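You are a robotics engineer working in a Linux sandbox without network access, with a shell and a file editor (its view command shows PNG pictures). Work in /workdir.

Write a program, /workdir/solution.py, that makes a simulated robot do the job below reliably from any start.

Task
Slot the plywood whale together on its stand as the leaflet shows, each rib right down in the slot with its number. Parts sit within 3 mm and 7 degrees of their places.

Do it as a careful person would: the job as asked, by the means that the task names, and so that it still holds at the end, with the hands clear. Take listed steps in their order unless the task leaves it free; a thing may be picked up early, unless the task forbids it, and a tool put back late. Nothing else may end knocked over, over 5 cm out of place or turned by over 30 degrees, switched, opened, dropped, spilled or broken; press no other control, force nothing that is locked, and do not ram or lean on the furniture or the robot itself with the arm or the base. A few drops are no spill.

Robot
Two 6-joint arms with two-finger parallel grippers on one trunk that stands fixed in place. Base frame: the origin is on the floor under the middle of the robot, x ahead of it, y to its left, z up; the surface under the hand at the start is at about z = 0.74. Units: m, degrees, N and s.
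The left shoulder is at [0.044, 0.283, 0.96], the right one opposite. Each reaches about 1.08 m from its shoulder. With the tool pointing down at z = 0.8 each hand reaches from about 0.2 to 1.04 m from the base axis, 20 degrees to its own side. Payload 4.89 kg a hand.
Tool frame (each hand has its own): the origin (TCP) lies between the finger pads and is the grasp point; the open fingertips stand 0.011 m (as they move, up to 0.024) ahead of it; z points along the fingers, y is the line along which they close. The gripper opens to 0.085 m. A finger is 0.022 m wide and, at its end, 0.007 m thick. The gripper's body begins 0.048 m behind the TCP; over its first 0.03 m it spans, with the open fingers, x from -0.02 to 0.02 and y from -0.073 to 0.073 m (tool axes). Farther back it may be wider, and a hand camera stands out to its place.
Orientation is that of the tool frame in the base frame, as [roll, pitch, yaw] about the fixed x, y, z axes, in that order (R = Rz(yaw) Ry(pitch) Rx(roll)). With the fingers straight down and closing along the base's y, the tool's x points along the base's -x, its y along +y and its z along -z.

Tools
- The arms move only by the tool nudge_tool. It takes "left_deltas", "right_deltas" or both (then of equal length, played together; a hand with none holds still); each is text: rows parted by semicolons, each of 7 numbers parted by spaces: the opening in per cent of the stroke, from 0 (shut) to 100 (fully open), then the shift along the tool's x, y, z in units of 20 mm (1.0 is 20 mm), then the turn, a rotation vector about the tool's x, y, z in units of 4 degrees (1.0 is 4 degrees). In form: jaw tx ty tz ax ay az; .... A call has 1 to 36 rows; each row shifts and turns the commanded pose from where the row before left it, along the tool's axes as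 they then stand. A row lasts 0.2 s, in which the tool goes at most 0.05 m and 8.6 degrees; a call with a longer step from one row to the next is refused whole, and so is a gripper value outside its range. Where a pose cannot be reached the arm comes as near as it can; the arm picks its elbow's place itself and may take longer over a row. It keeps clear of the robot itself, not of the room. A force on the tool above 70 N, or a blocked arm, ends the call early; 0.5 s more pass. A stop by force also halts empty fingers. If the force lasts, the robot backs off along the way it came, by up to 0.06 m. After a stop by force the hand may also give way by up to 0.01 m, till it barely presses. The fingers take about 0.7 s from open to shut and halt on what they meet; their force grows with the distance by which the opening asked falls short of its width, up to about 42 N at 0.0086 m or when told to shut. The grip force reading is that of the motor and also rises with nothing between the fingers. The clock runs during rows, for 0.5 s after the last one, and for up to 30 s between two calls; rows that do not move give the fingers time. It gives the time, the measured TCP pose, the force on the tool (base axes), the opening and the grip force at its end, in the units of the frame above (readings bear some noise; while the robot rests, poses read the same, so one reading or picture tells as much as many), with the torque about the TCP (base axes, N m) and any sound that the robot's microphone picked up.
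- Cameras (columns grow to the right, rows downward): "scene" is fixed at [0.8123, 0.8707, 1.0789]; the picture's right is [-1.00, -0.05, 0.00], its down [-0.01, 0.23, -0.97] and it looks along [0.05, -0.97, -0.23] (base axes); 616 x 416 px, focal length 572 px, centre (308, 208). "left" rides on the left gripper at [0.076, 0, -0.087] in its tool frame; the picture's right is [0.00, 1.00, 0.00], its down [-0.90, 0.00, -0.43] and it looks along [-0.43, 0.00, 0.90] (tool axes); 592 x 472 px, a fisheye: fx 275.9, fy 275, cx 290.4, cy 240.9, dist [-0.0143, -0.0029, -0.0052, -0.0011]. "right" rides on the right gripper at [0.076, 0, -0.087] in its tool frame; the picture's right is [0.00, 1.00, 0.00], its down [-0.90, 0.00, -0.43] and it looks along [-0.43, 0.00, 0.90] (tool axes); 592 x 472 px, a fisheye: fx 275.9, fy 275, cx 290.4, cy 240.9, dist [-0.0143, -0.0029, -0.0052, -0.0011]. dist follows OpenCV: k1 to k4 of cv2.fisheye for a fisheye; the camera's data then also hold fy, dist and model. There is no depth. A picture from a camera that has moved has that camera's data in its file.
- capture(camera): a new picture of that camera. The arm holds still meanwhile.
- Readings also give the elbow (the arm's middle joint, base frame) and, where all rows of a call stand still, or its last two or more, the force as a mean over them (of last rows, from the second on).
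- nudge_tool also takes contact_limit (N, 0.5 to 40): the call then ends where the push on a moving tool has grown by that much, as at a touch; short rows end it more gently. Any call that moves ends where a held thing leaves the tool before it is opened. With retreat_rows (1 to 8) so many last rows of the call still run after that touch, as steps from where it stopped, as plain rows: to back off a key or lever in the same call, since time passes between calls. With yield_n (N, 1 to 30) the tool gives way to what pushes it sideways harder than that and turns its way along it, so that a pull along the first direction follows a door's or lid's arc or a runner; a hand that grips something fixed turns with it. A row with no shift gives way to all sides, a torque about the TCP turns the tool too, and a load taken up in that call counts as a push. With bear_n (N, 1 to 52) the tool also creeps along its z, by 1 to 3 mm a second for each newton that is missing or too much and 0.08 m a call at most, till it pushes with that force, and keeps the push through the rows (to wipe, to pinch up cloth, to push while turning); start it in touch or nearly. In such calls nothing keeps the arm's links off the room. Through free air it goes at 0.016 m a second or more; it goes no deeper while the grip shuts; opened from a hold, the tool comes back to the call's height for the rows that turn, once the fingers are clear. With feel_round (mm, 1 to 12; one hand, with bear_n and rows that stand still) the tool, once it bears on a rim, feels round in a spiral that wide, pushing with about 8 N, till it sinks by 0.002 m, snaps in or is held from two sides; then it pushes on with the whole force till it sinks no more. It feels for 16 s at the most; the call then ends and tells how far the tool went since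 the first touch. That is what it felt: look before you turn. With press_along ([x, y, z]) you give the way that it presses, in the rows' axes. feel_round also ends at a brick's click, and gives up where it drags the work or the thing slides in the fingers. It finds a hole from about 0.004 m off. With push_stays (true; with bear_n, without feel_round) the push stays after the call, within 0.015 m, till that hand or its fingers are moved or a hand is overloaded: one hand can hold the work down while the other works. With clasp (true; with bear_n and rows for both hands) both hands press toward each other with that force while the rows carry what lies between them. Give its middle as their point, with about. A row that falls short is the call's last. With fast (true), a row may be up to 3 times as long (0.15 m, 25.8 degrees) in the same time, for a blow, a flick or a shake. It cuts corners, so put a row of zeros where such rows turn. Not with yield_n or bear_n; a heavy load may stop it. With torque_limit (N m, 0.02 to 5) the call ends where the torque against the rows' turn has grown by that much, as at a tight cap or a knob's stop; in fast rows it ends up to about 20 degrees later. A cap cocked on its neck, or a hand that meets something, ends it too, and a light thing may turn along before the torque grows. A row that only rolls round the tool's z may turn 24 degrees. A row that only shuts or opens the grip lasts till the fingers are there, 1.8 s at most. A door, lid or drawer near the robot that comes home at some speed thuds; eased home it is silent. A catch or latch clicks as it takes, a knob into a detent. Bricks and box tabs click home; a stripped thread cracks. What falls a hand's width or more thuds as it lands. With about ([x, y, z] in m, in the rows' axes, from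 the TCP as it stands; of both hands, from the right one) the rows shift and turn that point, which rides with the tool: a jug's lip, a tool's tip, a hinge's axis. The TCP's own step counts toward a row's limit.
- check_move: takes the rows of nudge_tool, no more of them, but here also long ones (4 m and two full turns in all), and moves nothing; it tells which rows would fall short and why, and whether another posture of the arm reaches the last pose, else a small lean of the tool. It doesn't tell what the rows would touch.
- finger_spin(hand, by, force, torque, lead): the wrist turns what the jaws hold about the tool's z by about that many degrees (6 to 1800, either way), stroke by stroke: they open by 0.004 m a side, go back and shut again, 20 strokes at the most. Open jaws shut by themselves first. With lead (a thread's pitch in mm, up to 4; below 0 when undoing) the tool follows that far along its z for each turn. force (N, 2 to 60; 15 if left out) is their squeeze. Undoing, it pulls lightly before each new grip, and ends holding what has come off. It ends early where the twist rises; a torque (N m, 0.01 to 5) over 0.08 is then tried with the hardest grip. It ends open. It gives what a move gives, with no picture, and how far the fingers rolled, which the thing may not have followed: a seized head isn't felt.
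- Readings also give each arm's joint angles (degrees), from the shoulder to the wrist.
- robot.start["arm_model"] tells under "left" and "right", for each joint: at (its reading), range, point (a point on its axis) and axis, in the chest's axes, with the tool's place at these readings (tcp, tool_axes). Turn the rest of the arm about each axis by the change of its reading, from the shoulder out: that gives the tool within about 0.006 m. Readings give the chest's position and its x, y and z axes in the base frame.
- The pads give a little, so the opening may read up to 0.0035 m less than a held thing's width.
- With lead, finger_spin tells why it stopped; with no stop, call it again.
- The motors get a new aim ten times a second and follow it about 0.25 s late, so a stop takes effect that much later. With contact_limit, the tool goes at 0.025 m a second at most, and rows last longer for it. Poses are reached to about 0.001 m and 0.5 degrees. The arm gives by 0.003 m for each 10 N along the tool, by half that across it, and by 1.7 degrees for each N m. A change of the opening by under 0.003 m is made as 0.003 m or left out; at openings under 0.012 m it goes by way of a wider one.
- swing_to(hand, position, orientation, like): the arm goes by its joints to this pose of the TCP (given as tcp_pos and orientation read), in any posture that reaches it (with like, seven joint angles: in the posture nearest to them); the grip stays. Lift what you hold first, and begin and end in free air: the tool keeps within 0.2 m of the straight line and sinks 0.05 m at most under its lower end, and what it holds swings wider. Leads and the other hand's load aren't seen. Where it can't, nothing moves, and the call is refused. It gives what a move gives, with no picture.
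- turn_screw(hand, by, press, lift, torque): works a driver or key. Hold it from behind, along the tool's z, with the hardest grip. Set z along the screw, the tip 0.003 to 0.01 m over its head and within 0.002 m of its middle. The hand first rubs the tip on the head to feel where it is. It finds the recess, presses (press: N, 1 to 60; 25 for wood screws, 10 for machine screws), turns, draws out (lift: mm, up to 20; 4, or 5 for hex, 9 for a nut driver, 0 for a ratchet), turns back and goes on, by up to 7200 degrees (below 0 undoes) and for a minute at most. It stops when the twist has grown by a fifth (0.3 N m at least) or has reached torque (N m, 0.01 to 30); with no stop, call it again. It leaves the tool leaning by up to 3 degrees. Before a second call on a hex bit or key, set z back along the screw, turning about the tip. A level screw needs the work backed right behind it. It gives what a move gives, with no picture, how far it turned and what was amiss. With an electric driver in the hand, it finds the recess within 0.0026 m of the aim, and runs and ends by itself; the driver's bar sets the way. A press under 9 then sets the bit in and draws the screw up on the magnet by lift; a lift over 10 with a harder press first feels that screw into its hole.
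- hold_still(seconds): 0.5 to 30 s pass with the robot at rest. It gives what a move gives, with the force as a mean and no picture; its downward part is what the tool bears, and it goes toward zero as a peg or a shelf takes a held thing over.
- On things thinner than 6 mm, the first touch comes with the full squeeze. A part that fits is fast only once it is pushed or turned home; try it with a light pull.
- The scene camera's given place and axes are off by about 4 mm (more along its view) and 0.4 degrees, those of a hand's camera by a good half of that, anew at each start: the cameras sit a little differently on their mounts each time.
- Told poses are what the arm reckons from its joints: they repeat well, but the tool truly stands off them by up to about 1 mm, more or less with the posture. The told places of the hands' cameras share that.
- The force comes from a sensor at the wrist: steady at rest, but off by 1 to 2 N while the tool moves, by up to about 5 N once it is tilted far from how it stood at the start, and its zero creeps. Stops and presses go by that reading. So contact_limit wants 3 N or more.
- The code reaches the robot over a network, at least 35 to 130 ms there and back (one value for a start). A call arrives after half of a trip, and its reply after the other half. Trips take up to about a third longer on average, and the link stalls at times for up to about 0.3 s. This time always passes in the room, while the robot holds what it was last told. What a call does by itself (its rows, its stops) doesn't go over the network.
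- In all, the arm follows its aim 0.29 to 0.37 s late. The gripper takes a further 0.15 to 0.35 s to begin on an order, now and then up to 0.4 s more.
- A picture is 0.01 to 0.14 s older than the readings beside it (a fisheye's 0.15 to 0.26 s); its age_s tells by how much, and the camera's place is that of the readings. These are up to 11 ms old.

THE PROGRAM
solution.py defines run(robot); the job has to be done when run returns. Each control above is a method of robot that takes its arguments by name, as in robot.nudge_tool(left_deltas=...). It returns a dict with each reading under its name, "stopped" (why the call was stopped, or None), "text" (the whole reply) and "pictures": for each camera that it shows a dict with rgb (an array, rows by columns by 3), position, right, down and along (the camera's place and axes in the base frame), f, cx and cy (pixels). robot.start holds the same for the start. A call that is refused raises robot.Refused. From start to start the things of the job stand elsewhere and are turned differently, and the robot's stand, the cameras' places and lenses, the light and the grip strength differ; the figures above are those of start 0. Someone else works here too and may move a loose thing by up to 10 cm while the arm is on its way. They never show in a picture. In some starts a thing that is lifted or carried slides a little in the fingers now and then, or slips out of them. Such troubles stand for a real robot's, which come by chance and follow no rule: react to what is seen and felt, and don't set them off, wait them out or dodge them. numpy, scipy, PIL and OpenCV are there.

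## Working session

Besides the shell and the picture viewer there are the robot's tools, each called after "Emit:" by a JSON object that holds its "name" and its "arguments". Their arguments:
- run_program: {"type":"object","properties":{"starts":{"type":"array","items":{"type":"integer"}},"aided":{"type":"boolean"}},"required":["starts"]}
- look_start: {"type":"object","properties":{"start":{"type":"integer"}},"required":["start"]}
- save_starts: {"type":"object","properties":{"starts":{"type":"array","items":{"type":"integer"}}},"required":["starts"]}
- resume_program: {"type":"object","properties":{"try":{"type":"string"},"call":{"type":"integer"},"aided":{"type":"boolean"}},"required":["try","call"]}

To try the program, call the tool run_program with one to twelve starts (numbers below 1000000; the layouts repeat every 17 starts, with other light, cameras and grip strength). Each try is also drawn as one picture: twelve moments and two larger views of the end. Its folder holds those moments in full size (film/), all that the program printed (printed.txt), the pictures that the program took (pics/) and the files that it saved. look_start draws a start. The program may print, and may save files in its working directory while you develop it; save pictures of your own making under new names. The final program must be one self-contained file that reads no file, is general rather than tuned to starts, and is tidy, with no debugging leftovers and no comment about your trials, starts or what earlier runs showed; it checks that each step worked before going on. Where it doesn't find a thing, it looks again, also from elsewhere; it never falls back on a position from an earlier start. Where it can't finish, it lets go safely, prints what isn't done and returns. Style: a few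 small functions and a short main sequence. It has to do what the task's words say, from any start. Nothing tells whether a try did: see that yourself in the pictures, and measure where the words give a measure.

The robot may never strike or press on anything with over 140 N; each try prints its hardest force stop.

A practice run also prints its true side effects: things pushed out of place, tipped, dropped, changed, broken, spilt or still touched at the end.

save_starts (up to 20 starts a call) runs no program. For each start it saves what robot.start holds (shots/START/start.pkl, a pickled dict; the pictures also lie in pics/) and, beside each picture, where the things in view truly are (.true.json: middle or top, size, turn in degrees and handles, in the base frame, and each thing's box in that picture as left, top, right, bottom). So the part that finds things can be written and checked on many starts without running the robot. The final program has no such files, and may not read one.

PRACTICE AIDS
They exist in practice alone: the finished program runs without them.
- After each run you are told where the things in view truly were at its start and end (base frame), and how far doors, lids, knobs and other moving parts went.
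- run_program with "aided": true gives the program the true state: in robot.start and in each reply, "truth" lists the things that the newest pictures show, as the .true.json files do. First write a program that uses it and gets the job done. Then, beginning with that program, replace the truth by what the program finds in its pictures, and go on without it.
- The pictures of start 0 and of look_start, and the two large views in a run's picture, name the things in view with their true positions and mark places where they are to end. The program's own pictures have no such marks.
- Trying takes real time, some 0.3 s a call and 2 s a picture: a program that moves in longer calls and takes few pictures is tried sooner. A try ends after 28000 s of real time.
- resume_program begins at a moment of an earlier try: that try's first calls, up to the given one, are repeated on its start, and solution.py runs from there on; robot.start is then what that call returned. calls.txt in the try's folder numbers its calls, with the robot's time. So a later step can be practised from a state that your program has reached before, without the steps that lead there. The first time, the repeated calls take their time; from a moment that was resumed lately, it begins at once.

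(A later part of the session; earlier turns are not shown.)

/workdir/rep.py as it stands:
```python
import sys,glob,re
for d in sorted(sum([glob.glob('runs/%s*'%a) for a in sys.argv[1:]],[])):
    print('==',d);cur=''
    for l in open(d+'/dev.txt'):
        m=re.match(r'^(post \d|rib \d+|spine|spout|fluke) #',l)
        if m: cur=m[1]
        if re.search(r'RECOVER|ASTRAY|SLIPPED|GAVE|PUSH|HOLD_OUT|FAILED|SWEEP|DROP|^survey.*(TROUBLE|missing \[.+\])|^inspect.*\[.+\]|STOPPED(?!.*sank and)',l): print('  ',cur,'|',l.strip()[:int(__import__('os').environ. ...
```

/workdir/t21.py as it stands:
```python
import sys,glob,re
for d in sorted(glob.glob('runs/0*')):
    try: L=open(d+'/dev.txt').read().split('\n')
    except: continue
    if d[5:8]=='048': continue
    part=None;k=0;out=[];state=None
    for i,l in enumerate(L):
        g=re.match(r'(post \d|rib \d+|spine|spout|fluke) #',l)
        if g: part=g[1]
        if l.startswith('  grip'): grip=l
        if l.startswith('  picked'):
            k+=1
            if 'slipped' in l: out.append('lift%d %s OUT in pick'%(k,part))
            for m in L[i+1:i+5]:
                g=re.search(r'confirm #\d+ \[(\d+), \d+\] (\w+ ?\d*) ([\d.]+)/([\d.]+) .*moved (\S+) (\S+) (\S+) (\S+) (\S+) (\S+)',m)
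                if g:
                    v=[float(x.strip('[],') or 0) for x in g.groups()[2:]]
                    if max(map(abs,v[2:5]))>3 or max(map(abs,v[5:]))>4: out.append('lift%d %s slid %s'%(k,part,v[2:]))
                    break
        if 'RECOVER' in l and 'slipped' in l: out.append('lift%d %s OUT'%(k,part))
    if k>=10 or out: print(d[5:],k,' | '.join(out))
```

Emit:
{"name": "run_program", "arguments": {"starts": [150,151,152,153,154,155,156,157], "aided": true}}

```text
start 150: the program ran to its end; ended at 1212 s after 565 calls; force stops 0; side effects: none; picture: runs/053_start150/film.png
truly, at the start (base frame, m): whale stand middle [0.796, 0.113, 0.752], turned -68.0 degrees; forked post middle [0.672, 0.48, 0.788], turned -1.0 degrees; forked post middle [0.64, -0.158, 0.788], turned -1.0 degrees; whale spine middle [0.955, 0.139, 0.798], turned -94.0 degrees; whale rib middle [0.821, 0.453, 0.793], turned -1.0 degrees; whale rib middle [0.788, -0.249, 0.791], turned -1.0 degrees; whale rib middle [0.715, -0.15, 0.788], turned -1.0 degrees; whale rib middle [0.744, 0.355, 0.785], turned -1.0 degrees; whale rib middle [0.79, -0.141, 0.782], turned -1.0 degrees; whale rib middle [0.819, 0.345, 0.778], turned -1.0 degrees; whale rib middle [0.713, -0.255, 0.775], turned -1.0 degrees; whale rib middle [0.746, 0.46, 0.771], turned -1.0 degrees; whale rib middle [0.638, -0.248, 0.768], turned -1.0 degrees; whale rib middle [0.67, 0.407, 0.764], turned -1.0 degrees; water spout middle [0.668, 0.34, 0.779], turned -1.0 degrees; tail fluke middle [0.898, -0.181, 0.757], turned 23.0 degrees
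truly, at the end (base frame, m): whale stand middle [0.796, 0.113, 0.752], turned -68.0 degrees; forked post middle [0.762, 0.197, 0.792], turned -68.0 degrees; forked post middle [0.83, 0.028, 0.792], turned -68.0 degrees; whale spine middle [0.802, 0.098, 0.849], turned -68.0 degrees; whale rib middle [0.758, 0.209, 0.839], turned -68.0 degrees; whale rib middle [0.767, 0.185, 0.838], turned 112.0 degrees; whale rib middle [0.777, 0.161, 0.835], turned 111.0 degrees; whale rib middle [0.787, 0.137, 0.832], turned 110.0 degrees; whale rib middle [0.796, 0.112, 0.829], turned -67.0 degrees; whale rib middle [0.806, 0.088, 0.828], turned 110.0 degrees; whale rib middle [0.816, 0.064, 0.828], turned -68.0 degrees; whale rib middle [0.825, 0.04, 0.831], turned -68.0 degrees; whale rib middle [0.835, 0.016, 0.835], turned 112.0 degrees; whale rib middle [0.845, -0.008, 0.842], turned 112.0 degrees; water spout middle [0.747, 0.235, 0.886], turned -68.0 degrees; tail fluke middle [0.868, -0.068, 0.893], turned -68.0 degrees
The whale is slotted together.

start 151: the program ran to its end; ended at 1314 s after 610 calls; force stops 0; side effects: none; picture: runs/053_start151/film.png
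truly, at the start (base frame, m): whale stand middle [0.832, 0.041, 0.752], turned -101.0 degrees; forked post middle [0.747, 0.39, 0.788], turned 6.0 degrees; forked post middle [0.712, -0.257, 0.788], turned -1.0 degrees; whale spine middle [1.02, -0.001, 0.798], turned -89.0 degrees; whale rib middle [0.899, 0.384, 0.793], turned 6.0 degrees; whale rib middle [0.861, -0.347, 0.791], turned -1.0 degrees; whale rib middle [0.787, -0.248, 0.788], turned -1.0 degrees; whale rib middle [0.835, 0.276, 0.785], turned 6.0 degrees; whale rib middle [0.862, -0.239, 0.782], turned -1.0 degrees; whale rib middle [0.911, 0.277, 0.778], turned 6.0 degrees; whale rib middle [0.786, -0.353, 0.775], turned -1.0 degrees; whale rib middle [0.824, 0.381, 0.771], turned 6.0 degrees; whale rib middle [0.711, -0.347, 0.768], turned -1.0 degrees; whale rib middle [0.755, 0.318, 0.764], turned 6.0 degrees; water spout middle [0.763, 0.251, 0.779], turned 6.0 degrees; tail fluke middle [0.957, -0.289, 0.757], turned -7.0 degrees
truly, at the end (base frame, m): whale stand middle [0.831, 0.04, 0.752], turned -101.0 degrees; forked post middle [0.849, 0.129, 0.792], turned -101.0 degrees; forked post middle [0.813, -0.049, 0.792], turned -101.0 degrees; whale spine middle [0.828, 0.024, 0.849], turned -101.0 degrees; whale rib middle [0.852, 0.142, 0.839], turned -102.0 degrees; whale rib middle [0.846, 0.116, 0.838], turned 79.0 degrees; whale rib middle [0.841, 0.091, 0.835], turned -101.0 degrees; whale rib middle [0.837, 0.065, 0.832], turned 79.0 degrees; whale rib middle [0.831, 0.04, 0.829], turned -102.0 degrees; whale rib middle [0.826, 0.014, 0.828], turned 79.0 degrees; whale rib middle [0.821, -0.011, 0.828], turned -101.0 degrees; whale rib middle [0.816, -0.037, 0.831], turned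 79.0 degrees; whale rib middle [0.811, -0.062, 0.835], turned -101.0 degrees; whale rib middle [0.806, -0.087, 0.842], turned 79.0 degrees; water spout middle [0.857, 0.17, 0.886], turned -101.0 degrees; tail fluke middle [0.793, -0.15, 0.893], turned -101.0 degrees
spout: it has slid in the fingers
The whale is slotted together.

start 152: the program ran to its end; ended at 1531 s after 667 calls; force stops 0; side effects: none; picture: runs/053_start152/film.png
truly, at the start (base frame, m): whale stand middle [0.856, 0.044, 0.752], turned -93.0 degrees; forked post middle [0.731, 0.375, 0.788], turned 9.0 degrees; forked post middle [0.75, -0.189, 0.788], turned 5.0 degrees; whale spine middle [0.97, 0.089, 0.798], turned -97.0 degrees; whale rib middle [0.883, 0.375, 0.793], turned 9.0 degrees; whale rib middle [0.907, -0.263, 0.791], turned 5.0 degrees; whale rib middle [0.824, -0.173, 0.788], turned 5.0 degrees; whale rib middle [0.824, 0.264, 0.785], turned 9.0 degrees; whale rib middle [0.898, -0.156, 0.782], turned 5.0 degrees; whale rib middle [0.899, 0.268, 0.778], turned 9.0 degrees; whale rib middle [0.833, -0.277, 0.775], turned 5.0 degrees; whale rib middle [0.808, 0.368, 0.771], turned 9.0 degrees; whale rib middle [0.758, -0.279, 0.768], turned 5.0 degrees; whale rib middle [0.742, 0.303, 0.764], turned 9.0 degrees; water spout middle [0.752, 0.236, 0.779], turned 9.0 degrees; tail fluke middle [0.994, -0.255, 0.757], turned -5.0 degrees
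truly, at the end (base frame, m): whale stand middle [0.856, 0.044, 0.752], turned -93.0 degrees; forked post middle [0.861, 0.135, 0.792], turned -93.0 degrees; forked post middle [0.852, -0.047, 0.792], turned -93.0 degrees; whale spine middle [0.855, 0.028, 0.849], turned -93.0 degrees; whale rib middle [0.861, 0.148, 0.839], turned -93.0 degrees; whale rib middle [0.86, 0.122, 0.838], turned 87.0 degrees; whale rib middle [0.858, 0.096, 0.835], turned -93.0 degrees; whale rib middle [0.858, 0.07, 0.832], turned 87.0 degrees; whale rib middle [0.856, 0.044, 0.829], turned -92.0 degrees; whale rib middle [0.855, 0.018, 0.828], turned 87.0 degrees; whale rib middle [0.854, -0.008, 0.828], turned -93.0 degrees; whale rib middle [0.852, -0.034, 0.831], turned 88.0 degrees; whale rib middle [0.851, -0.06, 0.835], turned 88.0 degrees; whale rib middle [0.85, -0.086, 0.842], turned -93.0 degrees; water spout middle [0.863, 0.176, 0.886], turned -93.0 degrees; tail fluke middle [0.847, -0.15, 0.893], turned -93.0 degrees
rib 6: the rib 6 is not where it was
rib 10: it has slipped out of the fingers
The whale is slotted together.

start 153: the program ran to its end; ended at 1262 s after 543 calls; force stops 0; side effects: none; picture: runs/053_start153/film.png
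truly, at the start (base frame, m): whale stand middle [0.818, -0.063, 0.752], turned -94.0 degrees; forked post middle [0.736, 0.323, 0.788], turned -12.0 degrees; forked post middle [0.675, -0.324, 0.788], turned 15.0 degrees; whale spine middle [0.972, 0.001, 0.798], turned -88.0 degrees; whale rib middle [0.878, 0.268, 0.793], turned -12.0 degrees; whale rib middle [0.843, -0.37, 0.791], turned 15.0 degrees; whale rib middle [0.745, -0.295, 0.788], turned 15.0 degrees; whale rib middle [0.783, 0.187, 0.785], turned -12.0 degrees; whale rib middle [0.815, -0.266, 0.782], turned 15.0 degrees; whale rib middle [0.855, 0.163, 0.778], turned -12.0 degrees; whale rib middle [0.772, -0.396, 0.775], turned 15.0 degrees; whale rib middle [0.806, 0.289, 0.771], turned -12.0 degrees; whale rib middle [0.699, -0.411, 0.768], turned 15.0 degrees; whale rib middle [0.721, 0.252, 0.764], turned -12.0 degrees; water spout middle [0.706, 0.186, 0.779], turned -12.0 degrees; tail fluke middle [0.962, -0.313, 0.757], turned -13.0 degrees
truly, at the end (base frame, m): whale stand middle [0.818, -0.063, 0.752], turned -94.0 degrees; forked post middle [0.825, 0.028, 0.792], turned -94.0 degrees; forked post middle [0.812, -0.154, 0.792], turned -94.0 degrees; whale spine middle [0.817, -0.079, 0.849], turned -94.0 degrees; whale rib middle [0.826, 0.041, 0.839], turned -94.0 degrees; whale rib middle [0.824, 0.015, 0.838], turned -94.0 degrees; whale rib middle [0.822, -0.011, 0.835], turned -94.0 degrees; whale rib middle [0.821, -0.037, 0.832], turned 85.0 degrees; whale rib middle [0.818, -0.063, 0.829], turned -95.0 degrees; whale rib middle [0.817, -0.089, 0.828], turned 85.0 degrees; whale rib middle [0.815, -0.115, 0.828], turned -94.0 degrees; whale rib middle [0.813, -0.141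, 0.831], turned 86.0 degrees; whale rib middle [0.811, -0.167, 0.835], turned -94.0 degrees; whale rib middle [0.81, -0.193, 0.842], turned 87.0 degrees; water spout middle [0.827, 0.069, 0.886], turned -94.0 degrees; tail fluke middle [0.805, -0.257, 0.893], turned -94.0 degrees
The whale is slotted together.

start 154: the program ran to its end; ended at 1231 s after 550 calls; force stops 0; side effects: none; picture: runs/053_start154/film.png
truly, at the start (base frame, m): whale stand middle [0.807, -0.069, 0.752], turned -84.0 degrees; forked post middle [0.683, 0.309, 0.788], turned -3.0 degrees; forked post middle [0.681, -0.389, 0.788], turned 10.0 degrees; whale spine middle [0.909, -0.016, 0.798], turned -90.0 degrees; whale rib middle [0.831, 0.278, 0.793], turned -3.0 degrees; whale rib middle [0.844, -0.451, 0.791], turned 10.0 degrees; whale rib middle [0.754, -0.367, 0.788], turned 10.0 degrees; whale rib middle [0.751, 0.182, 0.785], turned -3.0 degrees; whale rib middle [0.826, -0.345, 0.782], turned 10.0 degrees; whale rib middle [0.826, 0.17, 0.778], turned -3.0 degrees; whale rib middle [0.771, -0.471, 0.775], turned 10.0 degrees; whale rib middle [0.757, 0.287, 0.771], turned -3.0 degrees; whale rib middle [0.696, -0.478, 0.768], turned 10.0 degrees; whale rib middle [0.679, 0.236, 0.764], turned -3.0 degrees; water spout middle [0.675, 0.169, 0.779], turned -3.0 degrees; tail fluke middle [0.957, -0.387, 0.757], turned 0.0 degrees
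truly, at the end (base frame, m): whale stand middle [0.806, -0.067, 0.752], turned -84.0 degrees; forked post middle [0.797, 0.023, 0.792], turned -84.0 degrees; forked post middle [0.816, -0.157, 0.792], turned -84.0 degrees; whale spine middle [0.808, -0.083, 0.849], turned -84.0 degrees; whale rib middle [0.796, 0.036, 0.839], turned -84.0 degrees; whale rib middle [0.798, 0.01, 0.838], turned 96.0 degrees; whale rib middle [0.801, -0.015, 0.835], turned 96.0 degrees; whale rib middle [0.804, -0.041, 0.832], turned 96.0 degrees; whale rib middle [0.806, -0.067, 0.829], turned -85.0 degrees; whale rib middle [0.81, -0.093, 0.828], turned 96.0 degrees; whale rib middle [0.812, -0.119, 0.828], turned -84.0 degrees; whale rib middle [0.815, -0.145, 0.831], turned 95.0 degrees; whale rib middle [0.818, -0.171, 0.835], turned -84.0 degrees; whale rib middle [0.82, -0.196, 0.842], turned -84.0 degrees; water spout middle [0.793, 0.064, 0.886], turned -84.0 degrees; tail fluke middle [0.827, -0.26, 0.893], turned -84.0 degrees
The whale is slotted together.

start 155: the program ran to its end; ended at 1267 s after 576 calls; force stops 0; side effects: none; picture: runs/053_start155/film.png
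truly, at the start (base frame, m): whale stand middle [0.828, -0.021, 0.752], turned -79.0 degrees; forked post middle [0.788, 0.374, 0.788], turned 0.0 degrees; forked post middle [0.724, -0.269, 0.788], turned 5.0 degrees; whale spine middle [1.008, -0.035, 0.798], turned -78.0 degrees; whale rib middle [0.938, 0.351, 0.793], turned 0.0 degrees; whale rib middle [0.881, -0.344, 0.791], turned 5.0 degrees; whale rib middle [0.798, -0.253, 0.788], turned 5.0 degrees; whale rib middle [0.863, 0.251, 0.785], turned 0.0 degrees; whale rib middle [0.872, -0.236, 0.782], turned 5.0 degrees; whale rib middle [0.938, 0.243, 0.778], turned 0.0 degrees; whale rib middle [0.807, -0.357, 0.775], turned 5.0 degrees; whale rib middle [0.863, 0.356, 0.771], turned 0.0 degrees; whale rib middle [0.732, -0.358, 0.768], turned 5.0 degrees; whale rib middle [0.788, 0.301, 0.764], turned 0.0 degrees; water spout middle [0.788, 0.234, 0.779], turned 0.0 degrees; tail fluke middle [1.052, -0.334, 0.757], turned -30.0 degrees
truly, at the end (base frame, m): whale stand middle [0.828, -0.021, 0.752], turned -79.0 degrees; forked post middle [0.81, 0.068, 0.792], turned -79.0 degrees; forked post middle [0.846, -0.111, 0.792], turned -79.0 degrees; whale spine middle [0.831, -0.037, 0.849], turned -79.0 degrees; whale rib middle [0.808, 0.081, 0.839], turned 101.0 degrees; whale rib middle [0.813, 0.055, 0.838], turned -79.0 degrees; whale rib middle [0.818, 0.029, 0.835], turned -78.0 degrees; whale rib middle [0.824, 0.004, 0.832], turned 101.0 degrees; whale rib middle [0.828, -0.022, 0.829], turned -79.0 degrees; whale rib middle [0.834, -0.047, 0.828], turned 101.0 degrees; whale rib middle [0.838, -0.072, 0.828], turned -78.0 degrees; whale rib middle [0.844, -0.098, 0.831], turned 101.0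 degrees; whale rib middle [0.849, -0.124, 0.835], turned -79.0 degrees; whale rib middle [0.854, -0.149, 0.842], turned 101.0 degrees; water spout middle [0.802, 0.108, 0.886], turned -78.0 degrees; tail fluke middle [0.866, -0.212, 0.893], turned -79.0 degrees
rib 10: the left arm did not get there: fell short
The whale is slotted together.

start 156: the program ran to its end; ended at 1204 s after 553 calls; force stops 0; side effects: none; picture: runs/053_start156/film.png
truly, at the start (base frame, m): whale stand middle [0.763, 0.004, 0.752], turned -68.0 degrees; forked post middle [0.73, 0.353, 0.788], turned -2.0 degrees; forked post middle [0.713, -0.22, 0.788], turned -13.0 degrees; whale spine middle [0.961, -0.048, 0.798], turned -89.0 degrees; whale rib middle [0.879, 0.325, 0.793], turned -2.0 degrees; whale rib middle [0.841, -0.339, 0.791], turned -13.0 degrees; whale rib middle [0.789, -0.227, 0.788], turned -13.0 degrees; whale rib middle [0.801, 0.227, 0.785], turned -2.0 degrees; whale rib middle [0.864, -0.234, 0.782], turned -13.0 degrees; whale rib middle [0.875, 0.217, 0.778], turned -2.0 degrees; whale rib middle [0.766, -0.329, 0.775], turned -13.0 degrees; whale rib middle [0.804, 0.332, 0.771], turned -2.0 degrees; whale rib middle [0.694, -0.308, 0.768], turned -13.0 degrees; whale rib middle [0.727, 0.28, 0.764], turned -2.0 degrees; water spout middle [0.725, 0.213, 0.779], turned -2.0 degrees; tail fluke middle [0.946, -0.349, 0.757], turned -2.0 degrees
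truly, at the end (base frame, m): whale stand middle [0.763, 0.004, 0.752], turned -68.0 degrees; forked post middle [0.729, 0.088, 0.792], turned -68.0 degrees; forked post middle [0.798, -0.08, 0.792], turned -68.0 degrees; whale spine middle [0.769, -0.011, 0.849], turned -68.0 degrees; whale rib middle [0.724, 0.1, 0.839], turned -68.0 degrees; whale rib middle [0.733, 0.076, 0.838], turned 112.0 degrees; whale rib middle [0.743, 0.052, 0.835], turned -67.0 degrees; whale rib middle [0.754, 0.028, 0.832], turned 112.0 degrees; whale rib middle [0.763, 0.004, 0.829], turned -67.0 degrees; whale rib middle [0.773, -0.02, 0.828], turned -68.0 degrees; whale rib middle [0.783, -0.044, 0.828], turned -67.0 degrees; whale rib middle [0.793, -0.068, 0.831], turned 111.0 degrees; whale rib middle [0.803, -0.092, 0.835], turned -68.0 degrees; whale rib middle [0.813, -0.117, 0.842], turned 112.0 degrees; water spout middle [0.713, 0.126, 0.886], turned -68.0 degrees; tail fluke middle [0.837, -0.176, 0.893], turned -68.0 degrees
The whale is slotted together.

start 157: the program ran to its end; ended at 1222 s after 536 calls; force stops 0; side effects: none; picture: runs/053_start157/film.png
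truly, at the start (base frame, m): whale stand middle [0.85, -0.111, 0.752], turned -107.0 degrees; forked post middle [0.697, 0.222, 0.788], turned 19.0 degrees; forked post middle [0.725, -0.379, 0.788], turned -16.0 degrees; whale spine middle [0.984, -0.109, 0.798], turned -90.0 degrees; whale rib middle [0.847, 0.248, 0.793], turned 19.0 degrees; whale rib middle [0.846, -0.504, 0.791], turned -16.0 degrees; whale rib middle [0.8, -0.39, 0.788], turned -16.0 degrees; whale rib middle [0.808, 0.129, 0.785], turned 19.0 degrees; whale rib middle [0.875, -0.4, 0.782], turned -16.0 degrees; whale rib middle [0.882, 0.146, 0.778], turned 19.0 degrees; whale rib middle [0.772, -0.491, 0.775], turned -16.0 degrees; whale rib middle [0.774, 0.229, 0.771], turned 19.0 degrees; whale rib middle [0.701, -0.466, 0.768], turned -16.0 degrees; whale rib middle [0.721, 0.153, 0.764], turned 19.0 degrees; water spout middle [0.742, 0.09, 0.779], turned 19.0 degrees; tail fluke middle [1.069, -0.42, 0.757], turned 14.0 degrees
truly, at the end (base frame, m): whale stand middle [0.849, -0.11, 0.752], turned -106.0 degrees; forked post middle [0.874, -0.023, 0.792], turned -106.0 degrees; forked post middle [0.823, -0.198, 0.792], turned -106.0 degrees; whale spine middle [0.844, -0.126, 0.849], turned -106.0 degrees; whale rib middle [0.877, -0.011, 0.839], turned -106.0 degrees; whale rib middle [0.87, -0.036, 0.838], turned 74.0 degrees; whale rib middle [0.863, -0.06, 0.835], turned -106.0 degrees; whale rib middle [0.856, -0.086, 0.832], turned 74.0 degrees; whale rib middle [0.848, -0.11, 0.829], turned -106.0 degrees; whale rib middle [0.842, -0.135, 0.828], turned 73.0 degrees; whale rib middle [0.834, -0.161, 0.828], turned -106.0 degrees; whale rib middle [0.827, -0.185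, 0.831], turned 72.0 degrees; whale rib middle [0.82, -0.21, 0.836], turned -105.0 degrees; whale rib middle [0.813, -0.236, 0.842], turned -106.0 degrees; water spout middle [0.885, 0.016, 0.886], turned 74.0 degrees; tail fluke middle [0.792, -0.43, 0.763], turned -94.0 degrees
post 2: the left arm did not get there: fell short
fluke: the left hand has no place to look from
fluke: the left hand has no place to look from
fluke: the left hand has no place to look from
fluke: the left hand has no place to look from
fluke: the left hand has no place to look from
fluke: the left hand has no place to look from
fluke: the left hand has no place to look from
fluke: the left hand has no place to look from
fluke: the left hand has no place to look from
fluke: the left hand has no place to look from
fluke: the left hand has no place to look from
fluke: the left hand has no place to look from
fluke: the left hand has no place to look from
fluke: the left hand has no place to look from
fluke: the left hand has no place to look from
fluke: the left hand has no place to look from
fluke: the left hand has no place to look from
Stopped: the fluke could not be fitted
Not done: fluke
```

```bash
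cd /workdir; cp whale.py solution.py; python t21.py | grep ^053; W=170 python rep.py 053 | grep -v "ASTRAY.*False" | head -70
```

```text
053_start150 15 
053_start151 16 lift14 spout slid [-7.7, 0.7, 24.4, -0.2, -13.2, -0.5]
053_start152 19 lift3 spine slid [-0.2, 0.3, 4.9, 0.4, -0.0, -0.1] | lift7 rib 4 slid [17.3, 0.3, 19.3, 0.9, 0.1, 0.6] | lift14 rib 10 OUT
053_start153 15 
053_start154 15 
053_start155 17 lift2 post 2 slid [-0.1, 0.8, 3.6, -0.3, -0.1, -0.0] | lift7 rib 4 slid [1.6, 0.1, 1.1, -0.1, 4.1, 0.8] | lift15 spout slid [-0.6, 0.6, 5.0, -0.1, -1.8, 0.3]
053_start156 15 
053_start157 16 
== runs/053_start150
   rib 9 | PUSH_HOME #451 True
   fluke | SWEEP #546  |14.6 14.5 14.4 14.6 14.3 12.3 1.8 |0.3
== runs/053_start151
   rib 5 | PUSH_HOME #319 True
   spout | SLIPPED -8.3 -25.4 0.2 0.6 0.2 -13.8
   spout | RECOVER #517 it has slid in the fingers
   spout | HOLD_OUT #520 True [700.4 120.1 909.2] yaw -150.22 zrow [-0.1 89.8 -0.1] [-7. 11. 29.]
   fluke | SWEEP #590  |13.8 14.2 14.0 14.1 13.8 9.5 0.2 |0.0
== runs/053_start152
   rib 4 | SLIPPED -6.5 -25.8 0.2 -0.5 0.1 0.6
   rib 6 | RECOVER #302 the rib 6 is not where it was
   rib 7 | PUSH_HOME #400 True
   rib 10 | # 479 nudge_tool STOPPED stopped in row 13 (left hand): the held thing left the tool; the commanded pose is now the measured one
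   rib 10 | RECOVER #479 it has slipped out of the fingers
   rib 10 | ASTRAY rib 10 [0.86 0.35 0.76] 6 True [861.  352.2 763.3] yaw 3.07 zrow [  3.5   0.3 -86.5] match 0.87 vs truth [ 0. -1.  0.]
   rib 10 | HOLD_OUT #539 True [699.5 121.  930.1] yaw 29.80 zrow [  0.1  60.  -30. ] [-52. -30.  30.]
   fluke | SWEEP #648  |13.8 13.8 13.7 13.6 11.8 8.0 -0.2 |-0.4
== runs/053_start153
   fluke | SWEEP #524  |14.2 14.1 14.1 14.2 14.0 12.4 9.3 0.2 |-0.2
== runs/053_start154
   rib 2 | PUSH_HOME #196 True
   fluke | SWEEP #531  |13.9 14.0 14.0 14.1 13.9 14.1 11.7 -0.1 |-0.2
== runs/053_start155
   rib 10 | HOLD_OUT #454 TROUBLE the left arm did not get there: fell short [773.1 172.3 922.3] yaw 50.70 zrow [-0.1 89.8 -0.2] [   0.    0. -129.]
   rib 10 | RECOVER #454 the left arm did not get there: fell short
   rib 10 | HOLD_OUT #456 True [699.6 120.3 930. ] yaw 30.10 zrow [-0.3 89.6  0.3] [  -0.    0. -150.]
   fluke | SWEEP #557  |14.2 13.9 14.0 14.2 13.9 13.9 12.0 0.1 |-0.1
== runs/053_start156
   fluke | SWEEP #534  |14.0 14.1 13.9 14.1 13.8 12.4 11.9 9.0 |-0.5
== runs/053_start157
   post 2 | RECOVER #65 the left arm did not get there: fell short
   rib 4 | SLIPPED 0.5 -3.5 0.2 0.0 0.0 -0.3
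   fluke | RECOVER #511 the left hand has no place to look from
   fluke | RECOVER #512 the left hand has no place to look from
   fluke | RECOVER #513 the left hand has no place to look from
   fluke | RECOVER #514 the left hand has no place to look from
   fluke | RECOVER #515 the left hand has no place to look from
   fluke | RECOVER #516 the left hand has no place to look from
   fluke | RECOVER #517 the left hand has no place to look from
   fluke | RECOVER #518 the left hand has no place to look from
   fluke | RECOVER #519 the left hand has no place to look from
   fluke | RECOVER #520 the left hand has no place to look from
   fluke | RECOVER #521 the left hand has no place to look from
   fluke | RECOVER #522 the left hand has no place to look from
   fluke | RECOVER #523 the left hand has no place to look from
   fluke | RECOVER #524 the left hand has no place to look from
   fluke | RECOVER #525 the left hand has no place to look from
   fluke | RECOVER #526 the left hand has no place to look from
   fluke | RECOVER #527 the left hand has no place to look from
   fluke | GAVE UP #528 TROUBLE the fluke could not be fitted
```

```bash
cd /workdir; ls runs | tail -20; ls src; wc -l src/* whale.py; cmp whale.py solution.py && echo same; grep -n "#50[0-9]\|#51[0-9]" runs/053_start157/dev.txt | cut -c1-200 | head -50
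```

```text
049_start206
049_start208
049_start215
050_start121
050_start128
050_start130
050_start131
050_start204
050_start205
050_start208
051_start128
052_start128
053_start150
053_start151
053_start152
053_start153
053_start154
053_start155
053_start156
053_start157
a_geom.py
b_vision.py
c_arm.py
d_bench.py
e_find.py
f_grip.py
g_job.py
   283 src/a_geom.py
   154 src/b_vision.py
   138 src/c_arm.py
   144 src/d_bench.py
   242 src/e_find.py
   151 src/f_grip.py
   488 src/g_job.py
  1600 whale.py
  3200 total
same
177:  placed #502  stand [ 849.1 -110.5  752.4] yaw -106.05
178:  confirm #502 [126, 127] spout 0.96/0.96 spine 0.91/0.91 moved -0.0 -0.1 -0.4 0.5 -0.0 0.2  SEAT -0.0 -0.1 -0.4 0.5 -0.0 0.2
179:fluke #502 t=1155 22:38:05
180:  confirm #505 [128] fluke 0.88 moved 0.7 0.0 0.6 0.0 -0.1 0.0  
182:  confirm #507 [128, 129] fluke 0.88/0.85 moved 0.1 0.0 0.1 0.0 -0.0 0.0  
183:  GRASP ok #510 want 41.6 got 38.1 off -0.4 0.3 0.1 0.1 0.1 0.2 F -0.9 0.0 -1.1
184:  picked #511 right F -1.0 -0.8 -1.5 w 38.1
185:  RECOVER #511 the left hand has no place to look from
186:  RECOVER #512 the left hand has no place to look from
187:  RECOVER #513 the left hand has no place to look from
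188:  RECOVER #514 the left hand has no place to look from
189:  RECOVER #515 the left hand has no place to look from
190:  RECOVER #516 the left hand has no place to look from
191:  RECOVER #517 the left hand has no place to look from
192:  RECOVER #518 the left hand has no place to look from
193:  RECOVER #519 the left hand has no place to look from
```

```bash
cd /workdir; cat src/f_*.py
```

```text
# ---------------------------------------------------------------- choosing a grip

FLIP = turn(y=180)
LIFT, WIDER = 24, 22
FROM_ABOVE, FROM_ELSEWHERE = range(-60, 61, 10), range(70, 291, 10)
PAD = np.array(list(itertools.product(range(-10, 11, 2), [0], range(-13, 24, 2)))) * MM

# hold and take are the tool's poses on the part: once it is lifted, and as the fingers begin to close.
Grip = collections.namedtuple("Grip", "arm hold take width")


@functools.lru_cache(None)
def face_grips(plate, tilts, depths=(11, 14, 17, 20, 24, 28, 34)):
    """Ways to hold a plate by its faces, so many degrees off its top: merit, hold, width, and the contact's middle."""
    rim, grips = plate.points * [1, 1, 0] / MM, []
    for tilt in tilts:
        slant = turn(z=tilt) @ turn(x=90)
        across, _, deep = (rim @ slant[:3, :3]).T
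        for aside in np.arange(across.min() - 3, across.max() + 3, 2 + plate.radius // 0.04):
            first = deep[abs(across - aside) < 11].min()
            for depth in depths:
                hold = slant @ shift(aside, 0, first + depth - 24)
                spots = apply(hold, PAD)
                spots = spots[plate.flat_distance(spots) < 0]
                if len(spots) > 18:
                    lever = abs(spots[:, 0].mean() - plate.balance[0]) / min(plate.radius, 60 * MM)
                    grips.append((2 * np.log(len(spots)) - min(abs(tilt), 70) / 25 - 4 * lever, hold, 6, spots.mean(0)))
    return grips


@functools.lru_cache(None)
def deep_grips(plate):
    """The grips from above, with more merit the further the plate could slide down and still be held."""
    slid = np.outer(np.arange(36), [0, MM, 0])[:, None]
    depths = np.arange(34.5, 10, -1 if plate.radius < 40 * MM else -3.5)
    return [(merit + np.mean((plate.flat_distance(apply(hold, PAD) + slid) < 0).sum(1) > 6) * 12, hold, *rest)
            for merit, hold, *rest in face_grips(plate, FROM_ABOVE, tuple(depths))]


def edge_grip(plate, line, tilt):
    """The same for a grip on a plate's edges, or None if the plate would slip out.

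    The lowest corners of the fingers close along the y axis of the pose named line.
    """
    tips = line @ turn(y=tilt) @ DOWN @ shift(11 * np.sign(tilt))
    points = apply(inv(tips), plate.points) / MM
    covered = (abs(points[:, 0]) < 11) & (points[:, 2] < 0.1)
    if not covered.any():
        return None
    (across, span, _), facing = points[covered].T, plate.face_b[covered] @ tips[:3, 1]
    a, b, width = span < span.min() + 0.8, span > span.max() - 0.8, np.ptp(span)
    overlap = min(across[a].max() - across[b].min(), across[b].max() - across[a].min())
    square = min(-facing[a].min(), facing[b].max())
    if overlap < 0 or square < 0.88 or not 12 < width < STROKE - 4:
        return None
    lever = abs(apply(inv(line), plate.balance)[0]) / plate.radius
    merit = min(overlap, 6) / 1.5 + 20 * square - 10 - 5 * lever - abs(tilt) / 25 - max(width - 70, 0) / 8
    merit -= 3 * line[0, 1] ** 2  # fingers on both flanks leave the other hand little room
    return merit, tips @ shift(0, span.min() + width / 2, -tip_ahead(width)), width, np.zeros(3)


@functools.lru_cache(None)
def edge_grips(plate):
    """Ways to take a lying plate by its edges, with the fingertips as low as its underside."""
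    grips = []
    for yaw, face in itertools.product(range(0, 180, 6), (np.eye(4), FLIP)):
        across = plate.points @ (face @ turn(z=yaw))[:3, 0] / MM
        for aside in np.arange(round(across.min() / 3), across.max() / 3) * 3:
            line = face @ turn(z=yaw) @ shift(aside, 0, -3)
            grips += [grip for tilt in range(-45, 46, 15) if (grip := edge_grip(plate, line, tilt))]
    return grips


def firm_grips(bench, part):
    """The grips in which the part can be pushed home: for the fluke, square between its leading edge and its notch."""
    if part is not bench.fluke:
        return deep_grips(part.plate)
    return [(depth / 3, *edge_grip(part.plate, face @ shift(z=-depth), 0)[1:])
            for depth in (3, 5, 7.5) for face in (np.eye(4), FLIP)]


def other_grips(bench, part):
    """The grips that serve to lift the part. The fluke's middle is left free for the firm grip."""
    faces = face_grips(part.plate, FROM_ABOVE) + face_grips(part.plate, FROM_ELSEWHERE)
    faces = [grip for grip in faces if part is not bench.fluke or abs(grip[3][0]) > 30 * MM]
    return faces + edge_grips(part.plate)


def ends(bench, part):
    """The poses in which the part is right: all but the spine are the same from either face."""
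    return [part.seat.pose] if part is bench.spine else [part.seat.pose, part.seat.pose @ FLIP]


def entry_height(bench, part):
    """How many mm over its seat the part first comes clear of what it is slotted into."""
    under = [thing.shape for thing in bench.supports(part)]
    return next(mm for mm in range(8, 150) if gap([(part.plate, shift(z=mm) @ part.seat.pose)], under) > 1) - 1


def reachable_grips(bench, part, grips, goals):
    """Grips with which a free arm can take the part and bring it to one of the goals, the best first, with the goal.

    To reach further the hand may lean; an upright part then swings between the fingers as it leaves its groove.
    """
    merits, holds, widths, contacts = map(np.array, zip(*grips))
    in_groove = part.base in (*bench.racks, bench.holder) and widths.max() < 10
    leans = [0, 3, -3, 6, -6, 9, -9, 12, -12, 15, -15] if in_groove else [0]
    takes = np.array([turn(x=lean) @ holds for lean in leans])
    takes[..., :3, 3] += [contacts - apply(turn(x=lean), contacts) for lean in leans]
    free, options = [arm for arm in bench.arms if not bench.load(arm)], []
    for arm, roll, goal in itertools.product(free, (np.eye(4), turn(z=180)), goals):
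        taken, brought = part.pose @ takes @ roll, goal @ holds @ roll
        spare = np.minimum(arm.spare_reach(shift(z=LIFT / 2) @ taken), arm.spare_reach(brought))
        across = max(0, -arm.sign * part.pose[1, 3])
        value = merits - np.abs(leans)[:, None] / 6 + np.sqrt(spare.clip(0, 30)) / 2 - 15 * across
        value += np.minimum(brought[:, 1, 1] - (-0.6 if part is bench.spine else 0.4), 0) * 4
        value[(spare < 3) | (taken[..., 2, 2] > -0.45) | (brought[:, 2, 2] > -0.45)] = -np.inf
        options += [(value[k, n], Grip(arm, holds[n] @ roll, takes[k, n] @ roll, widths[n]), goal)
                    for n, k in enumerate(value.argmax(0)) if value[k, n] > -np.inf]
    return [(grip, goal) for _, grip, goal in sorted(options, key=lambda option: -option[0])]


def clear_at(arm, pose, width, others, least=1.8):
    """If the arm can come to this pose along its fingers, and keep this far from the other shapes."""
    return all(clearance(arm.shapes(pose @ shift(z=-mm), width), others) > least for mm in (0, 20, 45))


def choose_grip(bench, part, final=True):
    """The best grip that serves to seat the part, or if not final, merely to lift it. None if there is none.

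    A grip that has failed twice is passed over.
    """
    others = [thing.shape for thing in bench.scene if thing is not part]
    giver = hand_shapes(part.base.pose, part.base.width) if part.base in bench.arms else []
    entry = entry_height(bench, part)
    hover, nearly_down = shift(z=entry + 10), shift(z=0 if part is bench.fluke else 0.28 * entry)
    grips = firm_grips(bench, part) if final else other_grips(bench, part)
    goals = [hover @ end for end in ends(bench, part)] if final else [part.pose]
    for grip, goal in reachable_grips(bench, part, grips, goals):
        # Fingers that take a lying part by its edges may touch what it lies on.
        arm, taken = grip.arm, part.pose @ grip.take @ shift(z=-3 if grip.width > 10 else 0)
        openings = min(grip.width + WIDER, STROKE), grip.width
        if (sum(near(part.pose @ grip.take, pose, 8, 20) for pose in part.tried) < 2
                and all(clear_at(arm, taken, width, others + giver) for width in openings)
                and arm.spare_reach(np.array(between(arm.berth, taken))).min() > -100
                and clear_at(arm, shift(z=LIFT) @ taken, grip.width, others, 5)
                and (not final or clear_at(arm, nearly_down @ inv(hover) @ goal @ grip.hold, grip.width + 7, others))):
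            return grip
    return None
```

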